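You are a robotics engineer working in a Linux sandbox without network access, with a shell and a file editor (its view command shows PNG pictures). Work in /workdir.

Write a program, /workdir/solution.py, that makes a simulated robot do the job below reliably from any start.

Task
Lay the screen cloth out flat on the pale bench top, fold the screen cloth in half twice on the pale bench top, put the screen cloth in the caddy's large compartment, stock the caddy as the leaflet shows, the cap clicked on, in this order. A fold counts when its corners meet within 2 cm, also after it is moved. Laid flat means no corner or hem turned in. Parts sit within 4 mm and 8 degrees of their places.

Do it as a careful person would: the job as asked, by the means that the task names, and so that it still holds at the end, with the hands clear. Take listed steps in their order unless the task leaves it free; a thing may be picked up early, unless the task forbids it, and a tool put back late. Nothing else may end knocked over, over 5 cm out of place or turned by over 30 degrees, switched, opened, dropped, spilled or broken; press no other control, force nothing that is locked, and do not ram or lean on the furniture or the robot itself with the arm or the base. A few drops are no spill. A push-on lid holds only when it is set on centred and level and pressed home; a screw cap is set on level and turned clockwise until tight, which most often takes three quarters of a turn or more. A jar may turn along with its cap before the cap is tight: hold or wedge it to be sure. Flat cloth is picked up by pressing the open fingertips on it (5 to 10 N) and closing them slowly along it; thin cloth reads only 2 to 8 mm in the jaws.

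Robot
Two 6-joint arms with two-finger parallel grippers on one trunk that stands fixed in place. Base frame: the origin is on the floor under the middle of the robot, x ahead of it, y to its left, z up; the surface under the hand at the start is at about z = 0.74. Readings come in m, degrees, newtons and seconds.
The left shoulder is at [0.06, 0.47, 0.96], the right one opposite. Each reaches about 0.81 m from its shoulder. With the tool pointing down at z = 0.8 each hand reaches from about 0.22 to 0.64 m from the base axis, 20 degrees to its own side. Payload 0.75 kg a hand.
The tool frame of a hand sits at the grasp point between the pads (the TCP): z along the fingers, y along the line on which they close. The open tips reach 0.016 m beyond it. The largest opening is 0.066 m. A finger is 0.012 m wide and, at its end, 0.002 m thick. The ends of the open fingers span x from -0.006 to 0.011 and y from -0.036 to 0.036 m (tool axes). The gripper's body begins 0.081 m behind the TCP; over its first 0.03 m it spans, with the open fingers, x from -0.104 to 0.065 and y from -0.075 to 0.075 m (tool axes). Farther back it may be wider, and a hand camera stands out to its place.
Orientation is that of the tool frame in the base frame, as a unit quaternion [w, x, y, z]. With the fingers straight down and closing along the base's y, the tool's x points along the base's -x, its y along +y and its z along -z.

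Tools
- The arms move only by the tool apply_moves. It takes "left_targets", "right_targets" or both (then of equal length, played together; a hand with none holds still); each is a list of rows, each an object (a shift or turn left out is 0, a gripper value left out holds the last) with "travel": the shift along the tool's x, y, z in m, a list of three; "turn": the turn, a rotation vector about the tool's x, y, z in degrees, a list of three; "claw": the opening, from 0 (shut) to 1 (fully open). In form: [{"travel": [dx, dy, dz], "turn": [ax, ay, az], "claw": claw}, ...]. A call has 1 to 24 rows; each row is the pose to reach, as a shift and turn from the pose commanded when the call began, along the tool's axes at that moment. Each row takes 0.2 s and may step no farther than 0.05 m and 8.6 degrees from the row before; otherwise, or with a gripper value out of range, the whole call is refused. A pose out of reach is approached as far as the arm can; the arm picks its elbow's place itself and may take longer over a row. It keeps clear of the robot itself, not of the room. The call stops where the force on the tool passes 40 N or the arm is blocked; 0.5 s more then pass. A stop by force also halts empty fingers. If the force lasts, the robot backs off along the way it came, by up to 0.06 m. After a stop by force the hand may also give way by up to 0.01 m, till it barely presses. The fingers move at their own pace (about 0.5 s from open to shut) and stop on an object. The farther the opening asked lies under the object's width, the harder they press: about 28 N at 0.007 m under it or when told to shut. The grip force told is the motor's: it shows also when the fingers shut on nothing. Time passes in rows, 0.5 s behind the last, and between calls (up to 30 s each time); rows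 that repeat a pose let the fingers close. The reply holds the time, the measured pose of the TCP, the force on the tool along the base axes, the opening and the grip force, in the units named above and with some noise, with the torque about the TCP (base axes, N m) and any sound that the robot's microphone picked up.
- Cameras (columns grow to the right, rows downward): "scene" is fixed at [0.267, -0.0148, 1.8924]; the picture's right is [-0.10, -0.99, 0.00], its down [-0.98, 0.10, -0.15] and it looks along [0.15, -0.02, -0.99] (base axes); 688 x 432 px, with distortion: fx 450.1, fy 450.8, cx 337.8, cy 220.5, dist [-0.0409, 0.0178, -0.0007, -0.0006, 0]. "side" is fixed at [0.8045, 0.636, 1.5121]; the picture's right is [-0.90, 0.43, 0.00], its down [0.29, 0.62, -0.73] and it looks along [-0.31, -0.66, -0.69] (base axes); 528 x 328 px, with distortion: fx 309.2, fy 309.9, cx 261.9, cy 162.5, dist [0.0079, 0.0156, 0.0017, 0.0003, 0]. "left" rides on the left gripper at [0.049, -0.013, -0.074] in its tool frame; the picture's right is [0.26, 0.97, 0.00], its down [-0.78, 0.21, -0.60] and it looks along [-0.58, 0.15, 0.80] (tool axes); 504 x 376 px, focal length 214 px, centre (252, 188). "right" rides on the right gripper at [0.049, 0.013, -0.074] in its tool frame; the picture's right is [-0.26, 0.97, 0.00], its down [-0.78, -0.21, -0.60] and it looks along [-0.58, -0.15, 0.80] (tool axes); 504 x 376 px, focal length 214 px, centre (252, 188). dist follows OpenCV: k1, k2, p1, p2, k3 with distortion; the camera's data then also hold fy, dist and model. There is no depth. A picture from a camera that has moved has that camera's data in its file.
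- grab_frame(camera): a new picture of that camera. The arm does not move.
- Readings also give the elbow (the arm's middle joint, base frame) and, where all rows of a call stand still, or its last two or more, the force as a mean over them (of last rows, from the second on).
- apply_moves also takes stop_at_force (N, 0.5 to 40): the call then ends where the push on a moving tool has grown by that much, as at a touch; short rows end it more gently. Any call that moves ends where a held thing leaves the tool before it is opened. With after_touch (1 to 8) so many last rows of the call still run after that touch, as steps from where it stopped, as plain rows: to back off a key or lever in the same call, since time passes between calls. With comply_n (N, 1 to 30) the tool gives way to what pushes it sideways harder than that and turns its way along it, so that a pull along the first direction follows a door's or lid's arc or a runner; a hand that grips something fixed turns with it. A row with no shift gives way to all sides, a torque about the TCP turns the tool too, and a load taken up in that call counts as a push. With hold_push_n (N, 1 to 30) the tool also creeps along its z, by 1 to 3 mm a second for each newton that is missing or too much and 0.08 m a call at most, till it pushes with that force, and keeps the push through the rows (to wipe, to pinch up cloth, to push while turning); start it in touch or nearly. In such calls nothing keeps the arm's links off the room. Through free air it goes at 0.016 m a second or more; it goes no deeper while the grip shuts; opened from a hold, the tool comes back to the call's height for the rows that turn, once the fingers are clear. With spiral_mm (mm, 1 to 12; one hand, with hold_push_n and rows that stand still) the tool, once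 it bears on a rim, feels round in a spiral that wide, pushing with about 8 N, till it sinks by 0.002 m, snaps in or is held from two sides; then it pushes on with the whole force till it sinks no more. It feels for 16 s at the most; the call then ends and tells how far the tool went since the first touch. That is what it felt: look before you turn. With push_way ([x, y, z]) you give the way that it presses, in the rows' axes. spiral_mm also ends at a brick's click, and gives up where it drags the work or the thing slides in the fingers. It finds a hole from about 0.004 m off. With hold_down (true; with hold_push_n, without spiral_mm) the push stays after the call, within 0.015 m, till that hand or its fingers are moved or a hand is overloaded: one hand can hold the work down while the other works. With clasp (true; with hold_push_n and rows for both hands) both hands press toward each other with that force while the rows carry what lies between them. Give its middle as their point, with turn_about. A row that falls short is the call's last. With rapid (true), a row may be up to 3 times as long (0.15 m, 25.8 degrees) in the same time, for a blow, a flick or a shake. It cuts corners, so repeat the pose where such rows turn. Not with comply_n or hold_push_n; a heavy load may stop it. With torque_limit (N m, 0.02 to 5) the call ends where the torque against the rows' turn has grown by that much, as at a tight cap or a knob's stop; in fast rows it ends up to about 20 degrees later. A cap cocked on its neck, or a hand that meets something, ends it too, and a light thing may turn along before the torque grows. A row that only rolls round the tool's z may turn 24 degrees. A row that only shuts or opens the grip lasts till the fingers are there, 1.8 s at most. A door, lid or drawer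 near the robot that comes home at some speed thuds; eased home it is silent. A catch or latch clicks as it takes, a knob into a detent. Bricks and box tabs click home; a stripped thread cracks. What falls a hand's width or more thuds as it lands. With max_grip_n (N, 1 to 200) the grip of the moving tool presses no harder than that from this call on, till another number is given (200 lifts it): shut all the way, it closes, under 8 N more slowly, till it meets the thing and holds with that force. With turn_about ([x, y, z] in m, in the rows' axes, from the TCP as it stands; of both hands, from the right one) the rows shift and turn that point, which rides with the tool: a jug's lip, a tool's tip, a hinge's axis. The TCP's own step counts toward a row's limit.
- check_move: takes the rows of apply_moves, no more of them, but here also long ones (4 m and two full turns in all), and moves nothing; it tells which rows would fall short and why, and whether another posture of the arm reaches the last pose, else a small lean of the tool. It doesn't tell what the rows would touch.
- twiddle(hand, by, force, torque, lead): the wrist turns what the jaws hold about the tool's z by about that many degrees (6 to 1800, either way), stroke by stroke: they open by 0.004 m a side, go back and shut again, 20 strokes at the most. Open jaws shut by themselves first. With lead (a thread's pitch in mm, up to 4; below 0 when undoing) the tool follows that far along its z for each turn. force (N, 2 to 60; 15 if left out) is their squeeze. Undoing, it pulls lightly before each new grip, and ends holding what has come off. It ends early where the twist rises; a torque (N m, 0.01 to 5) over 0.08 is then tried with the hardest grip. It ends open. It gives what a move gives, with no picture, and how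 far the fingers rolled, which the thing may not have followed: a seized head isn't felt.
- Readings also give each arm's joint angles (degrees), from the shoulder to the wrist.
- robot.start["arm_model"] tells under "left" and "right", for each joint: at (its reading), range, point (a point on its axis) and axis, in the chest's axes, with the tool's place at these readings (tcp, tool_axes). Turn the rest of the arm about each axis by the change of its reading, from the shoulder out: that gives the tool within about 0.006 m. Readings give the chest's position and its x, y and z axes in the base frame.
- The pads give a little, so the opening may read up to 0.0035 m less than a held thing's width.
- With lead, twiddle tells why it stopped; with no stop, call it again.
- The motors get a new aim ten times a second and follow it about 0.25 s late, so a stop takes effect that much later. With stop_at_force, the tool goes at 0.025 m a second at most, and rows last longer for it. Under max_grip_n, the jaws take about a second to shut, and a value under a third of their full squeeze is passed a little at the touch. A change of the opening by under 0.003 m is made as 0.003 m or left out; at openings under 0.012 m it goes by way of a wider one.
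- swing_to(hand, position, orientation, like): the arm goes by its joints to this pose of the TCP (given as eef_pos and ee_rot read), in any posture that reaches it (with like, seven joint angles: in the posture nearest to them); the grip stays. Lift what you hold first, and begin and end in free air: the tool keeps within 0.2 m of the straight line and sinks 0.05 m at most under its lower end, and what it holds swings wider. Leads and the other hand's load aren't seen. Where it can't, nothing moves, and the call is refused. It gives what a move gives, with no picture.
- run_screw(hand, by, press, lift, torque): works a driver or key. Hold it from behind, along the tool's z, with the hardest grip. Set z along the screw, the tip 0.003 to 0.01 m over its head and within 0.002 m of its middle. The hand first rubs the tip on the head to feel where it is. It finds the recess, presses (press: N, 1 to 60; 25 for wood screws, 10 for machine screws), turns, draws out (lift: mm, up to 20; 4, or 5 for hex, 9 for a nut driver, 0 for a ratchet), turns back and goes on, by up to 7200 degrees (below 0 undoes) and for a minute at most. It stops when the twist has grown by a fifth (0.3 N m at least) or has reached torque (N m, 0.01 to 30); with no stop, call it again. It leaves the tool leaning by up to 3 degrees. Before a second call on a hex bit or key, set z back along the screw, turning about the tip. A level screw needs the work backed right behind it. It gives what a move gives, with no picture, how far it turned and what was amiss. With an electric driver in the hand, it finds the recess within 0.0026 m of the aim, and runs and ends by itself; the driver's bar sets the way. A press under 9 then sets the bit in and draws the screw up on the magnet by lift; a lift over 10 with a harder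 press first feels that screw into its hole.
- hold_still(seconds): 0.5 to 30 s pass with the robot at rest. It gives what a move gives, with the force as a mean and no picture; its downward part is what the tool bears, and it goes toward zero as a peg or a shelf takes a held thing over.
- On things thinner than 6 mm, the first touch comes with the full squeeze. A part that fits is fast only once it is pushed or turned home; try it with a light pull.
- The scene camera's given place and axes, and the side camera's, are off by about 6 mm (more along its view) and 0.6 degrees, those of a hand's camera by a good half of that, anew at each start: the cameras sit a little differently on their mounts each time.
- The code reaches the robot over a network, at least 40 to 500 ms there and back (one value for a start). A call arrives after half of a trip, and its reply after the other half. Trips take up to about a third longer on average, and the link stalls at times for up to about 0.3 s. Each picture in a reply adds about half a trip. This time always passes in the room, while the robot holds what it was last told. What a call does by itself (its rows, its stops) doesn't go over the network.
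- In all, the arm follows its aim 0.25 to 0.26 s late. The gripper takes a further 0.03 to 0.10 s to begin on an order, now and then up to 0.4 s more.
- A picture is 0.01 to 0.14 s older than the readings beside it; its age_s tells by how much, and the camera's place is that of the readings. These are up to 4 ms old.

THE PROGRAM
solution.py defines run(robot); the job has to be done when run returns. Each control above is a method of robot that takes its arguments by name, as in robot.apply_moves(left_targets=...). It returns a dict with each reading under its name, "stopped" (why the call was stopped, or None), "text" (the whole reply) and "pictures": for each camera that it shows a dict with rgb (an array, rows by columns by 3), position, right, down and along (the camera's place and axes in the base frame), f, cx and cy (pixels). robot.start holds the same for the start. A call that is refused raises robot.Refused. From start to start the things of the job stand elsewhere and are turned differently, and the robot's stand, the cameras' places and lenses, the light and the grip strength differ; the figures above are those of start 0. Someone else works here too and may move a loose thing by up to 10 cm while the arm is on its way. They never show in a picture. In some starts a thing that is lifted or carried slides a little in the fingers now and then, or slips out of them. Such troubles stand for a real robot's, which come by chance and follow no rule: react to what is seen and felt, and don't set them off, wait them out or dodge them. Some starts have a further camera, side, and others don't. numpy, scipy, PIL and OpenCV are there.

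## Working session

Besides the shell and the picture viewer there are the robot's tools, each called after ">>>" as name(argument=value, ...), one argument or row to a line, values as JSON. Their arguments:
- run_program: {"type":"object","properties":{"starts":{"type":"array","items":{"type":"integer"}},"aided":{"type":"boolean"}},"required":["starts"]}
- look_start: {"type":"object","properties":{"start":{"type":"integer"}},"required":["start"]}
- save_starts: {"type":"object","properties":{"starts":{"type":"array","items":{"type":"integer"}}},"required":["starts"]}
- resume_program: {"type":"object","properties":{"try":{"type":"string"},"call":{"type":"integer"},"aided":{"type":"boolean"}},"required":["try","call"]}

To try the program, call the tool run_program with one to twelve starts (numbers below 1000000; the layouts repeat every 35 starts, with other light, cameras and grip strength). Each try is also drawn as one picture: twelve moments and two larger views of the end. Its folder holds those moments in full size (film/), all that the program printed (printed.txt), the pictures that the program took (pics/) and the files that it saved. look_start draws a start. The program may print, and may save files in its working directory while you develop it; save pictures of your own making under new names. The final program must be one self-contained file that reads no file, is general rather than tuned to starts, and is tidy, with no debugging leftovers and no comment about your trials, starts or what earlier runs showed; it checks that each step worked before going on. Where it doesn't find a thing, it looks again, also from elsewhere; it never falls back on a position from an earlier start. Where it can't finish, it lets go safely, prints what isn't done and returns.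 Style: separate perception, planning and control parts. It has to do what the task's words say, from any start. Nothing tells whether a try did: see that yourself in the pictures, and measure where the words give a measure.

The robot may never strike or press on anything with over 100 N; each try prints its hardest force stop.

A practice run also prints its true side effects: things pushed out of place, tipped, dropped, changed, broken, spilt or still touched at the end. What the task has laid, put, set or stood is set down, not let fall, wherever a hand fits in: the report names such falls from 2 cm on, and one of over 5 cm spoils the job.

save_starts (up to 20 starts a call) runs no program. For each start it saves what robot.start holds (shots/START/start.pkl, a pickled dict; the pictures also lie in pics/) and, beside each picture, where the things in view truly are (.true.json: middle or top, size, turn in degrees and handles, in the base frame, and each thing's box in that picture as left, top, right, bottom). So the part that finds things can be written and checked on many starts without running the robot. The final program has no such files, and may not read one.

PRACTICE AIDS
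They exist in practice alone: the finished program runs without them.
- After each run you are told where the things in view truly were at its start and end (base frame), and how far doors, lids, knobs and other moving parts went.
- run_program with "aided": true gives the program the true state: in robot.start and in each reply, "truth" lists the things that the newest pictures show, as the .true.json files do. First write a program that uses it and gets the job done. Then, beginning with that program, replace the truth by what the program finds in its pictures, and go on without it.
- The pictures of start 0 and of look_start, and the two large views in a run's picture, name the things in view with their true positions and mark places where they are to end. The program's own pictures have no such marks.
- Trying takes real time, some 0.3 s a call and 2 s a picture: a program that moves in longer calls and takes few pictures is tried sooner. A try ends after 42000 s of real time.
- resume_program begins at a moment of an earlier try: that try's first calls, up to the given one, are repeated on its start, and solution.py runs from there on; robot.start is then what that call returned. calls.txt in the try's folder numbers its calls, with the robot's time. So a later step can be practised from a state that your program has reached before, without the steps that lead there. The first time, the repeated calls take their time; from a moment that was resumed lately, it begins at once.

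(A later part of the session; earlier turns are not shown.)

```bash
cd /workdir; cat src/52_part_skills.py | grep -v '#D$'
```

```text
# ======================================================================================
# Control: taking, carrying and seating parts
# ======================================================================================

PART_GRIP = 16                    # N: enough to carry and seat a part, and gentle on the cap and the bulb
NUDGES = [(-0.7, 0), (-3, 0), (-1, 2), (-1, -2), (1.8, 0)]      # mm away from the shoulder and across, to find a hole


class Handler:
    """One hand's work on one part, from the first look to letting go."""

    def __init__(self, rig, bench, part, plan):
        self.rig, self.bench, self.part, self.plan = rig, bench, part, plan
        self.side, self.arm = plan.side, rig.arms[plan.side]
        self.grip = self.held = self.view = None          # the part is at self.held with the hand at self.grip

    def pose_for(self, foot):
        return pose_to_put(self.grip, self.held, Sighting(self.part, foot, UP), self.plan.put_yaw)

    @property
    def foot(self):
        return self.held.carried(self.grip, self.arm.pose).foot

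    def check_hold(self):
        if self.arm.width < self.part.grip_width * 0.6 or "left the" in (self.rig.reply["stopped"] or ""):
            self.held = None
            raise Mishap(f"the {self.part.name} is not in the fingers")

    def go(self, path):
        stopped = self.rig.play({self.side: path})["stopped"]
        self.check_hold()
        if stopped or length(self.arm.pose.tip - self.arm.goal.tip) > 0.025:
            self.rig.resume(self.side)
            raise Mishap(f"the hand fell short: {stopped}")

    def go_to(self, pose, speed=0.08):
        self.go(straight(self.arm.goal, pose, speed))

    def take(self):
        """Look once more from close by, then grip the part."""
        rig, plan, expected = self.rig, self.plan, self.bench.loose[self.part]
        rig.fetch(self.side, drawn_back(grasp_pose(expected, plan.take_yaw, plan.lean)), FULL_OPENING)
        seen = self.bench.update_from_hand(rig.look(self.side), self.part)
        if seen is None:
            del self.bench.loose[self.part]
            raise Mishap(f"the {self.part.name} is not where it was")
        if length(seen.middle - expected.middle) > 0.012 or seen.axis @ expected.axis < 0.96:
            raise Mishap(f"the {self.part.name} has moved")
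        pose = grasp_pose(seen, plan.take_yaw, plan.lean)
        if rig.move(self.side, drawn_back(pose), pose, speed=0.12, opening=wide_opening(self.part))["stopped"]:
            raise Mishap(f"the hand met something on its way to the {self.part.name}")
        rig.settle(self.side)
        if length(self.arm.pose.tip - pose.tip) > 0.004:
            raise Mishap(f"the hand does not get to the {self.part.name}")
        across = self.arm.pose.axes[:, 1]
        self.grip, self.held = self.arm.pose, replace(seen, foot=seen.foot + across * ((self.arm.pose.place - seen.middle) @ across))
        rig.grip({self.side: 0.0}, rows=1, max_grip_n=PART_GRIP)
        self.check_hold()
        del self.bench.loose[self.part]

    def lift(self):
        """Raise the part to carrying height, upright."""
        if self.held.standing:
            self.go_to(self.arm.goal.shifted(UP * (CARRY_Z - self.held.foot[2])))
        else:
            self.go(self.checked(raising_path(self.arm.errors, self.grip, self.held, self.bench.solids())))
        self.inspect()
        if self.foot[2] < CARRY_Z - 0.006:
            self.go_to(self.arm.goal.shifted(UP * (CARRY_Z - self.foot[2])))
            self.inspect()

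    def checked(self, path):
        if path is None:
            raise Mishap(f"there is no way to carry the {self.part.name}")
        return path

    def inspect(self):
        """See how the part sits in the fingers now, and give the picture without it."""
        self.view, hand = self.rig.look(self.side), self.arm.pose
        guess = self.held.carried(self.grip, hand)
        seen = fit_held(self.view, guess, hand)
        if seen.score < 0.4:
            raise Mishap(f"the {self.part.name} sits badly in the fingers")
        self.grip, self.held = hand, seen
        return hide(self.view, seen, margin=4)

    def carry(self, pose):
        hand = self.arm.goal
        self.go(self.checked(carry_path(self.arm.errors, hand, self.held.carried(self.grip, hand), pose, self.bench.solids())))

    def lower(self, deepest):
        """Go down by small steps till the hand lags behind because the part bears on something."""
        for _ in range(int(deepest / 0.003)):
            if self.arm.pose.tip[2] - self.arm.goal.tip[2] > 0.0015:
                break
            self.go_to(self.arm.goal.shifted(-UP * 0.003), speed=0.02)

    def let_go(self):
        self.rig.grip({self.side: narrow_opening(self.part)}, rows=3)
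        self.held = None
        self.rig.withdraw(self.side)

    def set_down(self, foot):
        """Stand the part on the bench, and see that it stays up."""
        self.carry(self.pose_for(at_height(foot, CARRY_Z)))
        self.inspect()
        self.go_to(self.pose_for(foot + UP * 0.016))
        self.inspect()
        self.rig.ease_down(self.side, self.pose_for(foot + UP * 0.004))
        self.go_to(self.pose_for(foot - UP * 0.002), speed=0.02)
        self.lower(0.012)
        self.bench.loose[self.part] = resting(self.part, foot, foot[2])
        self.let_go()
        self.bench.update_from_hand(self.rig.look(self.side), self.part)

    def stand_up(self):
        self.lift()
        self.set_down(self.plan.goal.foot)

    def lay_down(self):
        """Take a lying part to where it can be stood up."""
        pose = grasp_pose(self.plan.goal, self.plan.put_yaw, self.plan.lean)
        self.go_to(self.arm.goal.shifted(UP * 0.045))
        self.carry(pose.shifted(UP * 0.045))
        self.go_to(pose, speed=0.05)
        self.bench.loose[self.part] = self.plan.goal
        self.let_go()

    def find_socket(self):
        """Bring the part beside its socket and see where the middle of its rim is."""
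        bench = self.bench
        above = self.pose_for(at_height(bench.seat(self.part).foot, OVER_CADDY_Z))
        self.carry(peeping_pose(self.arm.errors, bench, self.grip, self.held, self.view, above, bench.solids()))
        view = bench.without_seated(self.inspect())
        caddy, shine = fit_sockets(view, bench.caddy, self.part, [part for part in SOCKETS if part not in bench.seated])
        if shine < 0.1:
            raise Mishap(f"the socket of the {self.part.name} cannot be seen")
        bench.note_caddy(caddy)
        return rim_points(caddy, self.part).mean(0)

    def find_collar(self):
        """Bring the cap over the bottle and see where the middle of the bottle's collar is."""
        bottle = self.bench.seat(BOTTLE)
        beside = bottle.at(BOTTLE.height + 0.016) + 0.06 * unit(at_height(self.foot - bottle.foot, 0))
        if self.foot[2] < bottle.at(COLLAR)[2]:
            self.carry(self.pose_for(at_height(beside, OVER_CADDY_Z + 0.04)))
            self.go_to(self.pose_for(beside))
        self.go_to(self.pose_for(bottle.at(BOTTLE.height + 0.016)))
        seen = fit_seated(self.inspect(), bottle, CADDY.top)
        if seen.score < 0.4:
            raise Mishap(f"the {BOTTLE.name} cannot be seen in its socket")
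        self.go_to(self.pose_for(seen.at(BOTTLE.height + 0.008)))
        return seen.at(COLLAR)

    def sink(self, find_hole):
        """Lower the part's foot to just below a rim, trying round about if it bears on the rim."""
        for nudge in NUDGES:
            hole = find_hole()
            aim = hole + rot_z(heading(hole - SHOULDER[self.side])) @ at_height(nudge, 0) / 1000
            self.go_to(self.pose_for(aim + UP * 0.015))
            self.inspect()
            self.rig.ease_down(self.side, self.pose_for(aim + UP * 0.003))
            self.go_to(self.pose_for(aim - UP * 0.009), speed=0.025)
            if self.foot[2] < hole[2] - 0.0045:
                return
            self.go_to(self.pose_for(aim + UP * 0.022))
        raise Mishap(f"the {self.part.name} does not go in")

    def seat(self):
        """Stand the part in its socket."""
        self.lift()
        self.sink(self.find_socket)
        self.go_to(self.pose_for(self.bench.seat(self.part).foot - UP * 0.001), speed=0.04)
        self.let_go()

    def put_on_bottle(self):
        """Set the cap on the bottle's collar."""
        self.lift()
        self.sink(self.find_collar)
        self.go_to(self.arm.goal.shifted(-UP * 0.003), speed=0.03)
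        self.let_go()


def press_cap(rig, top):
    """Press on the top of the cap with the right hand's shut fingers; True if it clicks."""
    arm, radial = rig.arms["right"], heading(top - SHOULDER["right"])
    pose = reaching(arm.errors, top + at_height(0.005 * direction(radial), 0.0), radial, tilt=6)
    push = -UP - at_height(0.35 * direction(radial), 0)             # the soft arm gives outwards
    rig.fetch("right", pose.shifted(UP * 0.04), 0.0)
    rig.move("right", pose.shifted(UP * 0.016))
    rig.ease_down("right", pose.shifted(UP * 0.004))
    rig.move("right", pose, speed=0.02)
    idle = arm.force[2]
    for depth in np.arange(0.01, 0.085, 0.008):
        stopped = rig.move("right", pose.shifted(push * depth), speed=0.03)["stopped"]
        if stopped or "snap" in rig.heard or abs(arm.force[2] - idle) > 30 or length(arm.pose.tip - pose.tip) > 0.009:
            break
    rig.move("right", pose, pose.shifted(UP * 0.02), speed=0.05)
    rig.withdraw("right")
    return "snap" in rig.heard
```

```bash
cd /workdir; grep -n -A22 "^def find_box" src/23_things_view.py | cut -c1-170; cat > src/70_run.py <<'E'


# ======================================================================================
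# The job: from start to end
# ======================================================================================

def still_to_do(bench, done):
    """What is not done, in words."""
    return ([name for name, _, _ in CLOTH_STEPS if name not in done]
            + [f"put the {part.name} in its place" for part in STOCKING_ORDER if not bench or part not in bench.seated])


def wind_down(rig, bench):
    """Set down whatever is still held and take the hands away."""
    try:
        if bench:
            put_down_anyhow(rig, bench)
        rig.stow(*SIDES)
    except Trouble as trouble:
        print(f"The hands could not be taken away: {trouble}.")


def run(robot):
    rig, bench, done = Rig(robot), None, []
    rig = begin(robot)  #D
    try:
        bench = find_bench(rig, get_ready(rig))
        checkpoint(rig, 'ready')  #D
        for part in PARTS:
            search(rig, bench, part)
        put_cloth_away(rig, bench, done)
        stock_caddy(rig, bench)
        look_at_cloth(rig, bench)
        if not lies_in_caddy(bench):
            done.pop()
    except Trouble as trouble:
        log('TROUBLE', traceback.format_exc())  #D
        print(f"Stopped: {trouble}.")
        wind_down(rig, bench)
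    left = still_to_do(bench, done)
    log('END', left, 'real %.0f' % (time.time() - T0))  #D
    print(f"Not done: {'; '.join(left)}." if left else "The job is done.")
E
cd dev; python3 - <<'E'
from ed import *
sub('src/34_plan_folds.py',("Spot(middle + 0.02 * inward, heading(inward) + 90, 0, 0.06)","Spot(middle + 0.025 * inward, heading(inward) + 90, 0, FULL_OPENING)"))
sub('src/50_control.py',('''        arm = self.arms[side]
        arm.trim, arm.in_step = np.zeros(6), True
        arm.command = arm.command_for(pose)
        reply = self.take(self.robot.swing_to(hand=side, position=arm.command.place.tolist(),
                                              orientation=quaternion(arm.command.axes)))
        if reply["stopped"]:
            arm.lost_command()
''','''        arm = self.arms[side]
        for short in (0.0, 0.01, 0.03):
            arm.trim, arm.in_step = np.zeros(6), True
            arm.command = arm.command_for(pose.shifted(short * unit(SHOULDER[side] - pose.place)))
            try:
                if self.take(self.robot.swing_to(hand=side, position=arm.command.place.tolist(),
                                                 orientation=quaternion(arm.command.axes)))["stopped"]:
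                    arm.lost_command()
                return
            except self.robot.Refused:
                log('REFUSED swing', side, traceback.format_exc()[-300:])  #D
                arm.lost_command()
        raise Mishap(f"the {side} arm cannot get to its pose")
'''))
sub('src/62_part_jobs.py',('''def locate(rig, bench, part):
    """Where a part is; if that is not known, look for it from above and then with the hands' cameras."""
    if part not in bench.loose:
        survey(rig, bench)
    for side, azimuth, reach in SEARCH_POSES:
        if part not in bench.loose:
            rig.fetch(side, polar_pose(side, azimuth, reach, 0.97), FULL_OPENING)
            bench.update_from_hand(rig.look(side), part)
    if part not in bench.loose:
''','''def hand_views(rig, z=0.97):
    """Pictures of the bench from the hands' cameras, one at a time."""
    for side, azimuth, reach in SEARCH_POSES:
        rig.fetch(side, polar_pose(side, azimuth, reach, z), FULL_OPENING)
        yield rig.look(side)


def find_bench(rig, scene):
    """The bench with the caddy and the tray on it; what the scene camera does not show, the hands' cameras look for."""
    bench, views = Bench(scene), hand_views(rig, 1.05)
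    while not (bench.caddy and bench.tray):
        view = next(views, None)
        if view is None:
            raise Trouble("the caddy and the tray cannot both be found")
        bench.update_boxes(view, only_missing=True)
        survey(rig, bench)
    return bench


def search(rig, bench, part):
    """If it is not known where a part is, look for it from above and then with the hands' cameras."""
    if part not in bench.loose:
        survey(rig, bench)
    return part in bench.loose or any(bench.update_from_hand(view, part) for view in hand_views(rig))


def locate(rig, bench, part):
    if not search(rig, bench, part):
'''),
('''SEARCH_POSES = [''','''STOCKING_ORDER = (BOTTLE, CAP, BRUSH, TUBE, BULB)
SEARCH_POSES = ['''),
('''                    bench.seated.append(part)
                    return click_cap(rig, seen) if part is CAP else None
''','''                    if part is CAP:
                        click_cap(rig, seen)
                    return bench.seated.append(part)
'''),
('''        raise Trouble("the cap does not click on")
''','''        raise Trouble("the cap does not click on")


def still_seated(rig, bench, part):
    """Look at a part in the caddy from above, from up to three sides."""
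    place = bench.seat(part).foot[:2]
    for turn in (0, -35, 35):
        yaw = heading(place - SHOULDER["right"][:2]) + turn
        pose = reaching(rig.arms["right"].errors, at_height(place - 0.01 * direction(yaw), SAFE_Z), yaw)
        if pose:
            rig.fetch("right", pose, FULL_OPENING)
            if bench.in_seat(rig.look("right"), part):
                return True
    return False


def stock_caddy(rig, bench):
    """Put all the parts in their places, then see that they are all still there."""
    for _ in range(3):
        for part in STOCKING_ORDER:
            if part not in bench.seated:
                stock_part(rig, bench, part)
                log('STOCKED', part.name)  #D
        for part in STOCKING_ORDER[::-1]:
            under_cap = part is BOTTLE and CAP in bench.seated
            if not under_cap and not still_seated(rig, bench, part):
                bench.seated.remove(part)
        if len(bench.seated) == len(STOCKING_ORDER):
            return
    raise Trouble("the parts do not stay in their places")
'''))
sub('src/24_bench.py',('''        self.update(scene)
        if self.caddy is None or self.tray is None:
            raise Trouble("the caddy and the tray are not both in view")
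''','''        self.update(scene)
'''),
('''    def update(self, scene):
        """Take in a picture of the scene camera. The slim brush is too faint in it, but its ring is on the tray."""
        tray, caddy = find_box(scene, TRAY, "tray", self.floor_at), find_box(scene, CADDY, "grey", self.floor_at)
        if caddy and (not self.caddy or length(caddy.middle - self.caddy.middle) > 0.012):
            self.note_caddy(caddy)
        if tray and (not self.tray or length(tray.middle - self.tray.middle) > 0.012):
''','''    def update_boxes(self, view, only_missing=False):
        """Look for the caddy and the tray. The slim brush is too faint from afar, but its ring is on the tray."""
        tray, caddy = find_box(view, TRAY, "tray", self.floor_at), find_box(view, CADDY, "grey", self.floor_at)
        is_news = lambda seen, known: seen and (not known or not only_missing and length(seen.middle - known.middle) > 0.012)
        if is_news(caddy, self.caddy):
            self.note_caddy(caddy)
        if is_news(tray, self.tray):
'''),
('''            self.tray = tray
''','''            self.tray = tray

    def update(self, scene):
        """Take in a picture of the scene camera."""
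        self.update_boxes(scene)
'''))
sub('src/63_cloth_jobs.py',('''    scene = clear_room(rig, bench)
    if bench.cloth is None:
        raise Trouble("the cloth cannot be seen")
    csnap(scene, bench, 'f%d' % next(SNAPS))  #D
    return bench.cloth
''','''    """See how the cloth lies. If it is not on the bench it may cling to a hand: open each over the bench and look again."""
    clear_room(rig, bench)
    for side in SIDES:
        if bench.cloth is None:
            rig.fetch(side, over_work_area(rig.arms[side].errors, bench, SAFE_Z + 0.15), rig.arms[side].opening)
            rig.move(side, over_work_area(rig.arms[side].errors, bench, BENCH_Z + 0.07))
            rig.grip({side: FULL_OPENING})
            clear_room(rig, bench)
    if bench.cloth is None:
        raise Trouble("the cloth cannot be found")
    csnap(bench.scene, bench, 'f%d' % next(SNAPS))  #D
'''))
sub('src/62_part_jobs.py',('''    scene = rig.look("scene", 2)
    bench.update(scene)
    return scene
''','''    bench.update(rig.look("scene", 2))
'''),
("; give the last picture of the bench.","."),("        scene = survey(rig, bench)\n","        survey(rig, bench)\n"),
('''            left_out.append(part)
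    return scene
''','''            left_out.append(part)
'''))
sub('src/24_bench.py',("        self.update_boxes(scene)\n","        self.update_boxes(scene)\n        self.scene = scene  #D\n"))
sub('src/51_cloth_skills.py',('''        place = bench.work_area().middle + [-0.05, 0.05 - 0.06 * MIRROR[arm.side]]
        yaw = heading(place - SHOULDER[arm.side][:2])
        rig.travel({arm.side: reaching(arm.errors, at_height(place, arm.pose.tip[2]), yaw)})
        rig.move(arm.side, reaching(arm.errors, at_height(place, BENCH_Z + 0.05), yaw))
''','''        rig.travel({arm.side: over_work_area(arm.errors, bench, arm.pose.tip[2])})
        rig.move(arm.side, over_work_area(arm.errors, bench, BENCH_Z + 0.05))
'''))
sub('src/31_plan_hands.py',('''def paying_out(''','''def over_work_area(errors, bench, z):
    place = bench.work_area().middle + [-0.05, 0.05 - 0.06 * MIRROR[errors.side]]
    return reaching(errors, at_height(place, z), heading(place - SHOULDER[errors.side][:2]))


def paying_out('''))
E
cat > t6.py <<'E'
def run(robot):
    rig=begin(robot,'047_start10/half.pkl')
    try:
        bench=Bench(rig.look('scene',2)); bench.fold_faces=rig.extra['towards']; done=[1,2]
        put_cloth_away(rig,bench,done)
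    except Exception: log(traceback.format_exc())
    log('real',time.time()-T0)
E
python3 build.py dbg.py t6.py; python3 a24.py | tail -3 | cut -c1-150; python3 - <<'E'
from fake import *
for dx in (-.05,0,.05):
  for dy in (-.05,0,.1):
    b=fake_bench(dx,dy); print([over_work_area(ERR[s],b,z) is not None for s in SIDES for z in (0.79,0.9,1.05,1.26)])
E
```

```text
320:def find_box(view, box, colour, floor_at):
321-    """The best fit of a box of known size anywhere on the bench; None if there is none."""
322-    grid, fits = Grid(np.array([0.15, -0.8]), np.array([0.8, 0.6]), 0.004), []
323-    match = remap(colour_match(view, colour), grid.pixels(view, box.top)) * (floor_at(grid.xy) > 0)
324-    for patch in blobs(shrink(grow(match > 0.1, 3), 5), smallest=box.half[0] * box.half[1] / grid.cell ** 2)[:3]:
325-        middle, _, angle = cv2.minAreaRect(grid.xy[patch].astype(np.float32))
326-        fits += [fit_box(view, replace(box, middle=np.array(middle), yaw=wrap(angle, 90) + turn), colour) for turn in (0, 90)]
327-    on_wood = lambda fit: sample(wood_mask(view), view.project(at_height(fit.border(0.025), BENCH_Z))).mean()
328-    merits = [score * on_wood(fit) for fit, score in fits]
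329-    return fits[np.argmax(merits)][0] if max(merits, default=0) > 0.12 else None
330-
331-
332-def find_bench_corner(view):
333-    """The near left corner of the bench top."""
334-    grid = Grid(np.array([0.05, -0.4]), np.array([0.7, 0.75]), 0.002)
335-    wood = remap(wood_mask(view), grid.pixels(view))
336-    edge = lambda shares: int(np.cumsum(shares - 0.3).argmax())
337-    front = edge(wood[:, grid.xy[0, :, 1] < 0.3].mean(1))
338-    left = grid.shape[1] - 1 - edge(wood[:front].mean(0)[::-1])
339-    return grid.xy[front, left]
    strip right [488, -470] 0 0.0 [462, -289] -60.0
    pairs [(6.9, [525, -511], [374, -374]), (7.9, [517, -370], [388, -518]), (13.0, [374, -374], [388, -518])] best 7.0
{'right': Pinch(place=array([ 0.48795414, -0.46954424]), yaw=np.float64(-4.558853294867049e-15), tilt=0.0, opening=0.045, cost=np.float64(9.3080864920
[True, True, True, True, True, True, True, True]
[True, True, True, True, True, True, True, True]
[True, True, True, True, True, True, True, True]
[True, True, True, True, True, True, True, True]
[True, True, True, True, True, True, True, True]
[True, True, True, True, True, True, True, True]
[False, True, True, False, True, True, True, True]
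[True, True, True, True, True, True, True, True]
[True, True, True, True, True, True, True, True]
```

```bash
cd /workdir/dev; python3 - <<'E'
from ed import *
sub('src/31_plan_hands.py',("place = bench.work_area().middle + [-0.05, 0.05 - 0.06 * MIRROR[errors.side]]","place = bench.work_area().middle / 2 + [0.18, 0.01 - 0.05 * MIRROR[errors.side]]"))
E
python3 build.py dbg.py t6.py; python3 - <<'E'
from fake import *
print(all(over_work_area(ERR[s],fake_bench(dx,dy),z) is not None for s in SIDES for z in (0.79,0.9,1.05,1.27) for dx in (-.05,.05) for dy in (-.05,.1)))
E
```

```text
True
```

>>> resume_program(
  try="047_start10",
  call=375,
  aided=true,
)

```text
start 10: the program ran to its end; ended at 958 s after 39 calls; force stops 0; side effects: none; picture: runs/050_start10/film.png
truly, at the start (base frame, m): screen cloth middle [0.474, 0.214, 0.756], its own corners [[0.576, 0.226, 0.75], [0.52, 0.238, 0.741], [0.42, 0.309, 0.741], [0.487, 0.138, 0.745]], 24% lying open; pale bench top top [0.645, -0.14, 0.74], turned 90.0 degrees; caddy's large compartment top [0.464, -0.435, 0.744], turned -90.0 degrees; screen cleaner middle [0.282, 0.184, 0.799], turned -47.0 degrees; dusting brush middle [0.343, 0.186, 0.8], turned -90.0 degrees; swab tube middle [0.377, 0.003, 0.785], turned 53.0 degrees; air bulb middle [0.323, 0.283, 0.805], turned 165.0 degrees; pump cap middle [0.426, 0.105, 0.755], turned -147.0 degrees; supplies tray middle [0.343, 0.181, 0.749], turned -90.0 degrees
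truly, at the end (base frame, m): screen cloth middle [0.469, -0.422, 0.748], its own corners [[0.535, -0.348, 0.752], [0.529, -0.354, 0.745], [0.537, -0.349, 0.746], [0.534, -0.345, 0.746]], 26% lying open; pale bench top top [0.645, -0.14, 0.74], turned 90.0 degrees; caddy's large compartment top [0.464, -0.435, 0.744], turned -90.0 degrees; screen cleaner middle [0.282, 0.184, 0.799], turned -47.0 degrees; dusting brush middle [0.343, 0.186, 0.8], turned -90.0 degrees; swab tube middle [0.343, 0.416, 0.785], turned 98.0 degrees; air bulb middle [0.323, 0.283, 0.805], turned 165.0 degrees; pump cap middle [0.429, 0.416, 0.755], turned -28.0 degrees; supplies tray middle [0.343, 0.181, 0.749], turned -90.0 degrees
```

```bash
cd /workdir/dev; cut -c1-200 ../runs/050_start10/log.txt
```

```text
[379 t868] f0 corners [[484, 27, 742], [485, -271, 744], [481, -274, 745], [482, 24, 741]] gaps [298, 301, 4, 5, 295, 298] open 0.53 top 0.753 
[379 t868] f0 area 0.502 sides [142.4, 292.5, 140.9, 293.3] bulge [3.1, 3.0, 4.7, 4.5] miss [2.7, 2.1, 1.8, 5.2] 
[379 t868] spine lay [413.0, -123.8] 0 0.0 [387.0, -201.0] -90
[383 t885] pressed {'right': [-2.0, -2.0, 7.0]}
[384 t888] pinched {'right': ([359.0, -123.3], 0, 0.0, 0.0054, [0.5, -0.2, 0.8], 7)}
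[386 t891] hold [0.0054]
[394 t906] hold [0.0051]
[401 t921] f1 corners [[443, -63, 748], [452, -79, 745], [449, -67, 742], [444, -62, 742]] gaps [19, 9, 6, 13, 19, 7] open 0.26 top 0.758 
[401 t921] f1 area 0.257 sides [139.9, 144.4, 145.6, 148.6] bulge [2.3, 3.5, 4.1, 6.0] miss [4.2, 2.6, 4.9, 2.4] 
[401 t921] STEP fold it in half again True [151.2, 153.5]
[402 t926] CHECKPOINT st3_402 real 244
[406 t938] scooped [-1.7, -2.9, 3.5]
[407 t939] hold [0.0037]
[413 t954] f2 corners [[535, -348, 752], [529, -354, 745], [537, -349, 746], [534, -345, 746]] gaps [11, 6, 7, 9, 10, 5] open 0.26 top 0.761 
[413 t954] f2 area 0.258 sides [141.4, 144.3, 141.3, 147.4] bulge [4.9, 4.8, 4.1, 5.4] miss [2.3, 6.3, 5.0, 2.7] 
[413 t954] STEP put it in the caddy True [150.2, 154.3]
[414 t958] CHECKPOINT st4_414 real 360
[414 t958] real 360.03022718429565
```

```bash
cd /workdir/dev; python3 - <<'E'
from ed import *
sub('src/34_plan_folds.py',("b2=0.003","b2=0.004"),("(0.005, -0.047)","(0.002, -0.054)"))
E
python3 build.py dbg.py; grep -c "^def run" ../solution.py
```

```text
1
```

>>> run_program(
  starts=[0,2,3,4,5,6,7,12,18,19,21,27],
  aided=true,
)

```text
start 0: the program ran to its end; ended at 2773 s after 1144 calls; force stops 0; side effects: none; picture: runs/051_start0/film.png
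truly, at the start (base frame, m): screen cloth middle [0.488, 0.124, 0.759], its own corners [[0.597, 0.109, 0.745], [0.553, 0.144, 0.741], [0.482, 0.215, 0.745], [0.432, -0.009, 0.767]], 31% lying open; pale bench top top [0.645, -0.14, 0.74], turned 90.0 degrees; caddy's large compartment top [0.464, -0.435, 0.744], turned -90.0 degrees; screen cleaner middle [0.41, 0.305, 0.799], turned 159.0 degrees; dusting brush middle [0.33, 0.185, 0.8], turned -90.0 degrees; swab tube middle [0.348, 0.106, 0.789], turned -46.0 degrees; air bulb middle [0.304, -0.095, 0.801], turned -39.0 degrees; pump cap middle [0.425, 0.205, 0.755], turned 130.0 degrees; supplies tray middle [0.33, 0.18, 0.749], turned -90.0 degrees
truly, at the end (base frame, m): screen cloth middle [0.431, -0.13, 0.743], its own corners [[0.3, 0.024, 0.749], [0.578, 0.003, 0.762], [0.56, -0.287, 0.741], [0.281, -0.269, 0.754]], 97% lying open; pale bench top top [0.645, -0.14, 0.74], turned 90.0 degrees; caddy's large compartment top [0.464, -0.435, 0.744], turned -90.0 degrees; screen cleaner middle [0.41, 0.305, 0.799], turned 159.0 degrees; dusting brush middle [0.33, 0.185, 0.8], turned -90.0 degrees; swab tube middle [0.344, 0.414, 0.785], turned -15.0 degrees; air bulb middle [0.523, 0.374, 0.801], turned 6.0 degrees; pump cap middle [0.446, 0.414, 0.755], turned 147.0 degrees; supplies tray middle [0.33, 0.18, 0.749], turned -90.0 degrees
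Stopped: the cloth could not be laid out flat.
Not done: lay the cloth out flat; fold it in half; fold it in half again; put it in the caddy; put the screen cleaner in its place; put the pump cap in its place; put the dusting brush in its place; put the swab tube in its place; put the air bulb in its place.

start 2: the program ran to its end; ended at 4913 s after 2054 calls; force stops 0; side effects: none; picture: runs/051_start2/film.png
truly, at the start (base frame, m): screen cloth middle [0.485, 0.108, 0.76], its own corners [[0.601, 0.103, 0.746], [0.547, 0.123, 0.741], [0.451, 0.196, 0.741], [0.451, 0.051, 0.777]], 27% lying open; pale bench top top [0.645, -0.14, 0.74], turned 90.0 degrees; caddy's large compartment top [0.464, -0.435, 0.744], turned -90.0 degrees; screen cleaner middle [0.498, 0.252, 0.799], turned -54.0 degrees; dusting brush middle [0.326, 0.201, 0.8], turned -95.0 degrees; swab tube middle [0.336, 0.294, 0.789], turned -50.0 degrees; air bulb middle [0.331, 0.047, 0.801], turned -26.0 degrees; pump cap middle [0.311, 0.137, 0.759], turned -80.0 degrees; supplies tray middle [0.325, 0.196, 0.749], turned -95.0 degrees
truly, at the end (base frame, m): screen cloth middle [0.362, -0.066, 0.746], its own corners [[0.309, -0.259, 0.75], [0.361, -0.008, 0.741], [0.393, 0.111, 0.753], [0.512, -0.133, 0.742]], 63% lying open; pale bench top top [0.645, -0.14, 0.74], turned 90.0 degrees; caddy's large compartment top [0.464, -0.435, 0.744], turned -90.0 degrees; screen cleaner middle [0.498, 0.252, 0.799], turned -54.0 degrees; dusting brush middle [0.323, 0.229, 0.8], turned -96.0 degrees; swab tube middle [0.335, 0.321, 0.789], turned -51.0 degrees; air bulb middle [0.424, 0.415, 0.801], turned 19.0 degrees; pump cap middle [0.324, 0.416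, 0.755], turned -49.0 degrees; supplies tray middle [0.322, 0.224, 0.749], turned -96.0 degrees
Stopped: the cloth could not be laid out flat.
Not done: lay the cloth out flat; fold it in half; fold it in half again; put it in the caddy; put the screen cleaner in its place; put the pump cap in its place; put the dusting brush in its place; put the swab tube in its place; put the air bulb in its place.

start 3: the program ran to its end; ended at 4953 s after 2274 calls; force stops 0; side effects: none; picture: runs/051_start3/film.png
truly, at the start (base frame, m): screen cloth middle [0.51, 0.218, 0.76], its own corners [[0.61, 0.237, 0.745], [0.56, 0.239, 0.741], [0.438, 0.306, 0.741], [0.532, 0.154, 0.764]], 25% lying open; pale bench top top [0.645, -0.09, 0.74], turned 90.0 degrees; caddy's large compartment top [0.464, -0.385, 0.744], turned -90.0 degrees; screen cleaner middle [0.33, 0.328, 0.803], turned -90.0 degrees; dusting brush middle [0.33, 0.235, 0.8], turned -90.0 degrees; swab tube middle [0.456, 0.14, 0.785], turned -113.0 degrees; air bulb middle [0.297, 0.411, 0.801], turned -24.0 degrees; pump cap middle [0.492, 0.33, 0.755], turned 81.0 degrees; supplies tray middle [0.33, 0.23, 0.749], turned -90.0 degrees
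truly, at the end (base frame, m): screen cloth middle [0.347, -0.044, 0.746], its own corners [[0.441, -0.187, 0.743], [0.425, 0.081, 0.741], [0.325, 0.102, 0.741], [0.295, -0.158, 0.741]], 51% lying open; pale bench top top [0.645, -0.09, 0.74], turned 90.0 degrees; caddy's large compartment top [0.464, -0.385, 0.744], turned -90.0 degrees; screen cleaner middle [0.331, 0.34, 0.803], turned -94.0 degrees; dusting brush middle [0.324, 0.248, 0.8], turned -94.0 degrees; swab tube middle [0.465, 0.365, 0.785], turned -68.0 degrees; air bulb middle [0.297, 0.411, 0.801], turned -24.0 degrees; pump cap middle [0.488, 0.465, 0.755], turned 97.0 degrees; supplies tray middle [0.324, 0.243, 0.749], turned -95.0 degrees
Stopped: the cloth could not be laid out flat.
Not done: lay the cloth out flat; fold it in half; fold it in half again; put it in the caddy; put the screen cleaner in its place; put the pump cap in its place; put the dusting brush in its place; put the swab tube in its place; put the air bulb in its place.

start 4: the program ran to its end; ended at 1450 s after 629 calls; force stops 0; side effects: none; picture: runs/051_start4/film.png
truly, at the start (base frame, m): screen cloth middle [0.479, 0.085, 0.761], its own corners [[0.567, 0.136, 0.755], [0.532, 0.135, 0.743], [0.39, 0.124, 0.741], [0.523, -0.035, 0.743]], 24% lying open; pale bench top top [0.595, -0.14, 0.74], turned 90.0 degrees; caddy's large compartment top [0.414, -0.435, 0.744], turned -90.0 degrees; screen cleaner middle [0.366, 0.272, 0.799], turned 130.0 degrees; dusting brush middle [0.273, 0.193, 0.8], turned -88.0 degrees; swab tube middle [0.413, 0.188, 0.785], turned 77.0 degrees; air bulb middle [0.346, -0.037, 0.801], turned 64.0 degrees; pump cap middle [0.367, 0.13, 0.755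], turned 56.0 degrees; supplies tray middle [0.273, 0.188, 0.749], turned -88.0 degrees
truly, at the end (base frame, m): screen cloth middle [0.404, -0.138, 0.742], its own corners [[0.249, 0.001, 0.745], [0.538, 0.014, 0.755], [0.56, -0.277, 0.746], [0.28, -0.281, 0.741]], 100% lying open; pale bench top top [0.595, -0.14, 0.74], turned 90.0 degrees; caddy's large compartment top [0.414, -0.435, 0.744], turned -90.0 degrees; screen cleaner middle [0.366, 0.272, 0.799], turned 130.0 degrees; dusting brush middle [0.272, 0.194, 0.8], turned -89.0 degrees; swab tube middle [0.418, 0.417, 0.785], turned 107.0 degrees; air bulb middle [0.313, 0.377, 0.801], turned 109.0 degrees; pump cap middle [0.477, 0.316, 0.755], turned 87.0 degrees; supplies tray middle [0.272, 0.189, 0.749], turned -89.0 degrees
Stopped: the cloth could not be laid out flat.
Not done: lay the cloth out flat; fold it in half; fold it in half again; put it in the caddy; put the screen cleaner in its place; put the pump cap in its place; put the dusting brush in its place; put the swab tube in its place; put the air bulb in its place.

start 5: the program ran to its end; ended at 3007 s after 1302 calls; force stops 0; side effects: none; picture: runs/051_start5/film.png
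truly, at the start (base frame, m): screen cloth middle [0.548, 0.201, 0.765], its own corners [[0.627, 0.236, 0.766], [0.569, 0.249, 0.741], [0.439, 0.206, 0.77], [0.611, 0.147, 0.741]], 19% lying open; pale bench top top [0.645, -0.09, 0.74], turned 90.0 degrees; caddy's large compartment top [0.464, -0.385, 0.744], turned -90.0 degrees; screen cleaner middle [0.428, 0.348, 0.799], turned -130.0 degrees; dusting brush middle [0.33, 0.235, 0.8], turned -90.0 degrees; swab tube middle [0.339, 0.404, 0.785], turned 146.0 degrees; air bulb middle [0.422, 0.091, 0.801], turned -162.0 degrees; pump cap middle [0.442, 0.227, 0.755], turned 67.0 degrees; supplies tray middle [0.33, 0.23, 0.749], turned -90.0 degrees
truly, at the end (base frame, m): screen cloth middle [0.435, -0.055, 0.742], its own corners [[0.294, 0.093, 0.753], [0.563, 0.076, 0.741], [0.576, -0.202, 0.753], [0.301, -0.186, 0.761]], 97% lying open; pale bench top top [0.645, -0.09, 0.74], turned 90.0 degrees; caddy's large compartment top [0.464, -0.385, 0.744], turned -90.0 degrees; screen cleaner middle [0.428, 0.348, 0.799], turned -130.0 degrees; dusting brush middle [0.326, 0.251, 0.8], turned -92.0 degrees; swab tube middle [0.339, 0.404, 0.785], turned 146.0 degrees; air bulb middle [0.522, 0.427, 0.801], turned -116.0 degrees; pump cap middle [0.447, 0.466, 0.755], turned 99.0 degrees; supplies tray middle [0.326, 0.246, 0.749], turned -92.0 degrees
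Stopped: the cloth could not be laid out flat.
Not done: lay the cloth out flat; fold it in half; fold it in half again; put it in the caddy; put the screen cleaner in its place; put the pump cap in its place; put the dusting brush in its place; put the swab tube in its place; put the air bulb in its place.

start 6: the program ran to its end; ended at 2846 s after 1178 calls; force stops 0; side effects: none; picture: runs/051_start6/film.png
truly, at the start (base frame, m): screen cloth middle [0.532, 0.207, 0.76], its own corners [[0.629, 0.241, 0.752], [0.568, 0.267, 0.741], [0.42, 0.227, 0.743], [0.575, 0.079, 0.751]], 31% lying open; pale bench top top [0.645, -0.04, 0.74], turned 90.0 degrees; caddy's large compartment top [0.464, -0.335, 0.744], turned -90.0 degrees; screen cleaner middle [0.271, 0.382, 0.799], turned 157.0 degrees; dusting brush middle [0.33, 0.285, 0.8], turned -90.0 degrees; swab tube middle [0.45, 0.365, 0.785], turned 156.0 degrees; air bulb middle [0.325, 0.134, 0.801], turned -21.0 degrees; supplies tray middle [0.33, 0.28, 0.749], turned -90.0 degrees; cleaning caddy middle [0.5, -0.335, 0.758], turned -90.0 degrees
truly, at the end (base frame, m): screen cloth middle [0.434, -0.005, 0.742], its own corners [[0.268, 0.122, 0.747], [0.542, 0.141, 0.741], [0.6, -0.132, 0.741], [0.32, -0.166, 0.757]], 97% lying open; pale bench top top [0.645, -0.04, 0.74], turned 90.0 degrees; caddy's large compartment top [0.464, -0.335, 0.744], turned -90.0 degrees; screen cleaner middle [0.271, 0.382, 0.799], turned 157.0 degrees; dusting brush middle [0.33, 0.286, 0.8], turned -90.0 degrees; swab tube middle [0.45, 0.365, 0.785], turned 156.0 degrees; air bulb middle [0.339, 0.514, 0.801], turned 64.0 degrees; pump cap middle [0.545, 0.516, 0.755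], turned 159.0 degrees; supplies tray middle [0.33, 0.281, 0.749], turned -90.0 degrees
Stopped: the cloth could not be laid out flat.
Not done: lay the cloth out flat; fold it in half; fold it in half again; put it in the caddy; put the screen cleaner in its place; put the pump cap in its place; put the dusting brush in its place; put the swab tube in its place; put the air bulb in its place.

start 7: the program ran to its end; ended at 2047 s after 980 calls; force stops 0; side effects: none; picture: runs/051_start7/film.png
truly, at the start (base frame, m): screen cloth middle [0.461, 0.15, 0.759], its own corners [[0.574, 0.163, 0.753], [0.499, 0.198, 0.741], [0.377, 0.23, 0.741], [0.488, 0.053, 0.748]], 26% lying open; pale bench top top [0.595, -0.09, 0.74], turned 90.0 degrees; caddy's large compartment top [0.414, -0.385, 0.744], turned -90.0 degrees; screen cleaner middle [0.367, 0.367, 0.799], turned -87.0 degrees; dusting brush middle [0.28, 0.235, 0.8], turned -90.0 degrees; swab tube middle [0.355, 0.059, 0.785], turned -14.0 degrees; air bulb middle [0.34, 0.272, 0.801], turned -26.0 degrees; pump cap middle [0.32, -0.019, 0.755], turned 44.0 degrees; supplies tray middle [0.28, 0.23, 0.749], turned -90.0 degrees
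truly, at the end (base frame, m): screen cloth middle [0.325, 0.006, 0.744], its own corners [[0.183, -0.107, 0.726], [0.446, -0.15, 0.754], [0.48, 0.113, 0.748], [0.258, 0.155, 0.753]], 82% lying open; pale bench top top [0.595, -0.09, 0.74], turned 90.0 degrees; caddy's large compartment top [0.414, -0.385, 0.744], turned -90.0 degrees; screen cleaner middle [0.367, 0.367, 0.799], turned -87.0 degrees; dusting brush middle [0.279, 0.247, 0.8], turned -92.0 degrees; swab tube middle [0.433, 0.466, 0.785], turned 46.0 degrees; air bulb middle [0.34, 0.272, 0.801], turned -26.0 degrees; pump cap middle [0.334, 0.464, 0.755], turned 75.0 degrees; supplies tray middle [0.279, 0.242, 0.749], turned -92.0 degrees
Stopped: the cloth could not be laid out flat.
Not done: lay the cloth out flat; fold it in half; fold it in half again; put it in the caddy; put the screen cleaner in its place; put the pump cap in its place; put the dusting brush in its place; put the swab tube in its place; put the air bulb in its place.

start 12: the program ran to its end; ended at 909 s after 433 calls; force stops 0; side effects: none; picture: runs/051_start12/film.png
truly, at the start (base frame, m): screen cloth middle [0.503, 0.07, 0.759], its own corners [[0.599, 0.104, 0.755], [0.54, 0.095, 0.741], [0.407, 0.105, 0.743], [0.541, -0.035, 0.742]], 24% lying open; pale bench top top [0.645, -0.14, 0.74], turned 90.0 degrees; caddy's large compartment top [0.464, -0.435, 0.744], turned -90.0 degrees; screen cleaner middle [0.412, 0.32, 0.799], turned 67.0 degrees; dusting brush middle [0.33, 0.185, 0.8], turned -90.0 degrees; swab tube middle [0.43, 0.211, 0.785], turned -136.0 degrees; air bulb middle [0.306, -0.098, 0.801], turned 3.0 degrees; pump cap middle [0.275, 0.187, 0.755],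 turned 57.0 degrees; supplies tray middle [0.33, 0.18, 0.749], turned -90.0 degrees; cleaning caddy middle [0.5, -0.435, 0.758], turned -90.0 degrees
truly, at the end (base frame, m): screen cloth middle [0.433, -0.122, 0.742], its own corners [[0.577, 0.015, 0.75], [0.303, 0.014, 0.741], [0.293, -0.263, 0.741], [0.548, -0.241, 0.741]], 96% lying open; pale bench top top [0.645, -0.14, 0.74], turned 90.0 degrees; caddy's large compartment top [0.464, -0.435, 0.744], turned -90.0 degrees; screen cleaner middle [0.412, 0.32, 0.799], turned 67.0 degrees; dusting brush middle [0.33, 0.185, 0.8], turned -90.0 degrees; swab tube middle [0.43, 0.211, 0.785], turned -136.0 degrees; air bulb middle [0.322, 0.416, 0.801], turned 3.0 degrees; pump cap middle [0.275, 0.187, 0.755], turned 57.0 degrees; supplies tray middle [0.33, 0.18, 0.749], turned -90.0 degrees
Stopped: the cloth could not be laid out flat.
Not done: lay the cloth out flat; fold it in half; fold it in half again; put it in the caddy; put the screen cleaner in its place; put the pump cap in its place; put the dusting brush in its place; put the swab tube in its place; put the air bulb in its place.

start 18: the program ran to its end; ended at 4329 s after 1828 calls; force stops 0; side effects: none; picture: runs/051_start18/film.png
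truly, at the start (base frame, m): screen cloth middle [0.55, 0.182, 0.757], its own corners [[0.665, 0.164, 0.752], [0.611, 0.192, 0.741], [0.502, 0.275, 0.741], [0.504, 0.053, 0.742]], 30% lying open; pale bench top top [0.695, -0.09, 0.74], turned 90.0 degrees; caddy's large compartment top [0.514, -0.385, 0.744], turned -90.0 degrees; screen cleaner middle [0.561, 0.044, 0.799], turned -12.0 degrees; dusting brush middle [0.368, 0.259, 0.8], turned -90.0 degrees; swab tube middle [0.471, 0.228, 0.785], turned 160.0 degrees; air bulb middle [0.368, 0.158, 0.805], turned -90.0 degrees; pump cap middle [0.473, -0.036, 0.755], turned 38.0 degrees; supplies tray middle [0.368, 0.254, 0.749], turned -90.0 degrees
truly, at the end (base frame, m): screen cloth middle [0.414, -0.089, 0.744], its own corners [[0.466, 0.068, 0.744], [0.476, 0.048, 0.757], [0.474, -0.245, 0.741], [0.474, -0.226, 0.757]], 50% lying open; pale bench top top [0.695, -0.09, 0.74], turned 90.0 degrees; caddy's large compartment top [0.514, -0.385, 0.744], turned -90.0 degrees; screen cleaner middle [0.557, 0.382, 0.799], turned 18.0 degrees; dusting brush middle [0.368, 0.259, 0.8], turned -90.0 degrees; swab tube middle [0.477, 0.464, 0.785], turned -170.0 degrees; air bulb middle [0.356, 0.464, 0.801], turned -45.0 degrees; pump cap middle [0.641, 0.463, 0.755], turned 52.0 degrees; supplies tray middle [0.368, 0.254, 0.749], turned -90.0 degrees
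Stopped: the cloth does not lie as it should.
Not done: fold it in half; fold it in half again; put it in the caddy; put the screen cleaner in its place; put the pump cap in its place; put the dusting brush in its place; put the swab tube in its place; put the air bulb in its place.

start 19: the program ran to its end; ended at 2686 s after 1268 calls; force stops 0; side effects: none; picture: runs/051_start19/film.png
truly, at the start (base frame, m): screen cloth middle [0.438, 0.072, 0.758], its own corners [[0.557, 0.074, 0.752], [0.485, 0.112, 0.742], [0.398, 0.177, 0.741], [0.415, -0.048, 0.768]], 30% lying open; pale bench top top [0.645, -0.19, 0.74], turned 90.0 degrees; caddy's large compartment top [0.464, -0.485, 0.744], turned -90.0 degrees; screen cleaner middle [0.344, 0.313, 0.799], turned -1.0 degrees; dusting brush middle [0.33, 0.135, 0.8], turned -90.0 degrees; swab tube middle [0.478, 0.137, 0.785], turned 43.0 degrees; air bulb middle [0.485, 0.197, 0.801], turned -95.0 degrees; pump cap middle [0.517, 0.028, 0.755], turned 122.0 degrees; supplies tray middle [0.33, 0.13, 0.749], turned -90.0 degrees
truly, at the end (base frame, m): screen cloth middle [0.455, -0.16, 0.743], its own corners [[0.558, 0.014, 0.743], [0.594, -0.26, 0.741], [0.36, -0.339, 0.742], [0.277, -0.056, 0.743]], 93% lying open; pale bench top top [0.645, -0.19, 0.74], turned 90.0 degrees; caddy's large compartment top [0.464, -0.485, 0.744], turned -90.0 degrees; screen cleaner middle [0.344, 0.313, 0.799], turned -1.0 degrees; dusting brush middle [0.33, 0.135, 0.8], turned -90.0 degrees; swab tube middle [0.485, 0.365, 0.785], turned 118.0 degrees; air bulb middle [0.485, 0.197, 0.801], turned -95.0 degrees; pump cap middle [0.586, 0.303, 0.755], turned 107.0 degrees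; supplies tray middle [0.33, 0.13, 0.749], turned -90.0 degrees
Stopped: the cloth could not be laid out flat.
Not done: lay the cloth out flat; fold it in half; fold it in half again; put it in the caddy; put the screen cleaner in its place; put the pump cap in its place; put the dusting brush in its place; put the swab tube in its place; put the air bulb in its place.

start 21: the program ran to its end; ended at 2713 s after 1258 calls; force stops 0; side effects: none; picture: runs/051_start21/film.png
truly, at the start (base frame, m): screen cloth middle [0.585, 0.149, 0.774], its own corners [[0.683, 0.144, 0.745], [0.622, 0.161, 0.741], [0.483, 0.164, 0.741], [0.573, 0.072, 0.764]], 19% lying open; pale bench top top [0.695, -0.09, 0.74], turned 90.0 degrees; caddy's large compartment top [0.514, -0.385, 0.744], turned -90.0 degrees; screen cleaner middle [0.466, 0.236, 0.799], turned 12.0 degrees; dusting brush middle [0.369, 0.205, 0.8], turned -94.0 degrees; swab tube middle [0.408, 0.392, 0.785], turned -117.0 degrees; air bulb middle [0.559, 0.123, 0.801], turned -115.0 degrees; pump cap middle [0.535, -0.017, 0.755], turned -63.0 degrees; supplies tray middle [0.369, 0.2, 0.749], turned -94.0 degrees
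truly, at the end (base frame, m): screen cloth middle [0.464, -0.122, 0.742], its own corners [[0.625, -0.255, 0.745], [0.582, 0.021, 0.741], [0.302, 0.012, 0.741], [0.338, -0.281, 0.741]], 98% lying open; pale bench top top [0.695, -0.09, 0.74], turned 90.0 degrees; caddy's large compartment top [0.52, -0.387, 0.744], turned -91.0 degrees; screen cleaner middle [0.466, 0.236, 0.799], turned 12.0 degrees; dusting brush middle [0.369, 0.205, 0.8], turned -94.0 degrees; swab tube middle [0.408, 0.392, 0.785], turned -117.0 degrees; air bulb middle [0.626, 0.166, 0.767], turned -83.0 degrees; pump cap middle [0.538, 0.463, 0.755], turned -62.0 degrees; supplies tray middle [0.369, 0.2, 0.749], turned -94.0 degrees
Stopped: the cloth could not be laid out flat.
Not done: lay the cloth out flat; fold it in half; fold it in half again; put it in the caddy; put the screen cleaner in its place; put the pump cap in its place; put the dusting brush in its place; put the swab tube in its place; put the air bulb in its place.

start 27: the program ran to its end; ended at 3820 s after 1804 calls; force stops 0; side effects: none; picture: runs/051_start27/film.png
truly, at the start (base frame, m): screen cloth middle [0.459, 0.219, 0.758], its own corners [[0.565, 0.179, 0.744], [0.526, 0.215, 0.741], [0.438, 0.328, 0.741], [0.43, 0.159, 0.752]], 28% lying open; pale bench top top [0.645, -0.14, 0.74], turned 90.0 degrees; caddy's large compartment top [0.464, -0.435, 0.744], turned -90.0 degrees; screen cleaner middle [0.461, 0.073, 0.799], turned 40.0 degrees; dusting brush middle [0.306, 0.167, 0.8], turned -89.0 degrees; swab tube middle [0.478, 0.357, 0.753], turned -48.0 degrees; air bulb middle [0.3, 0.013, 0.801], turned 105.0 degrees; pump cap middle [0.393, 0.311, 0.755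], turned 146.0 degrees; supplies tray middle [0.306, 0.162, 0.749], turned -89.0 degrees
truly, at the end (base frame, m): screen cloth middle [0.455, -0.1, 0.744], its own corners [[0.358, -0.274, 0.756], [0.59, -0.215, 0.741], [0.534, 0.074, 0.741], [0.296, 0.003, 0.756]], 87% lying open; pale bench top top [0.645, -0.14, 0.74], turned 90.0 degrees; caddy's large compartment top [0.464, -0.435, 0.744], turned -90.0 degrees; screen cleaner middle [0.548, 0.336, 0.799], turned 70.0 degrees; dusting brush middle [0.305, 0.167, 0.8], turned -89.0 degrees; swab tube middle [0.47, 0.415, 0.785], turned 17.0 degrees; air bulb middle [0.305, 0.358, 0.801], turned 150.0 degrees; pump cap middle [0.369, 0.378, 0.755], turned 176.0 degrees; supplies tray middle [0.305, 0.162, 0.749], turned -89.0 degrees
Stopped: the cloth could not be laid out flat.
Not done: lay the cloth out flat; fold it in half; fold it in half again; put it in the caddy; put the screen cleaner in its place; put the pump cap in its place; put the dusting brush in its place; put the swab tube in its place; put the air bulb in its place.
```

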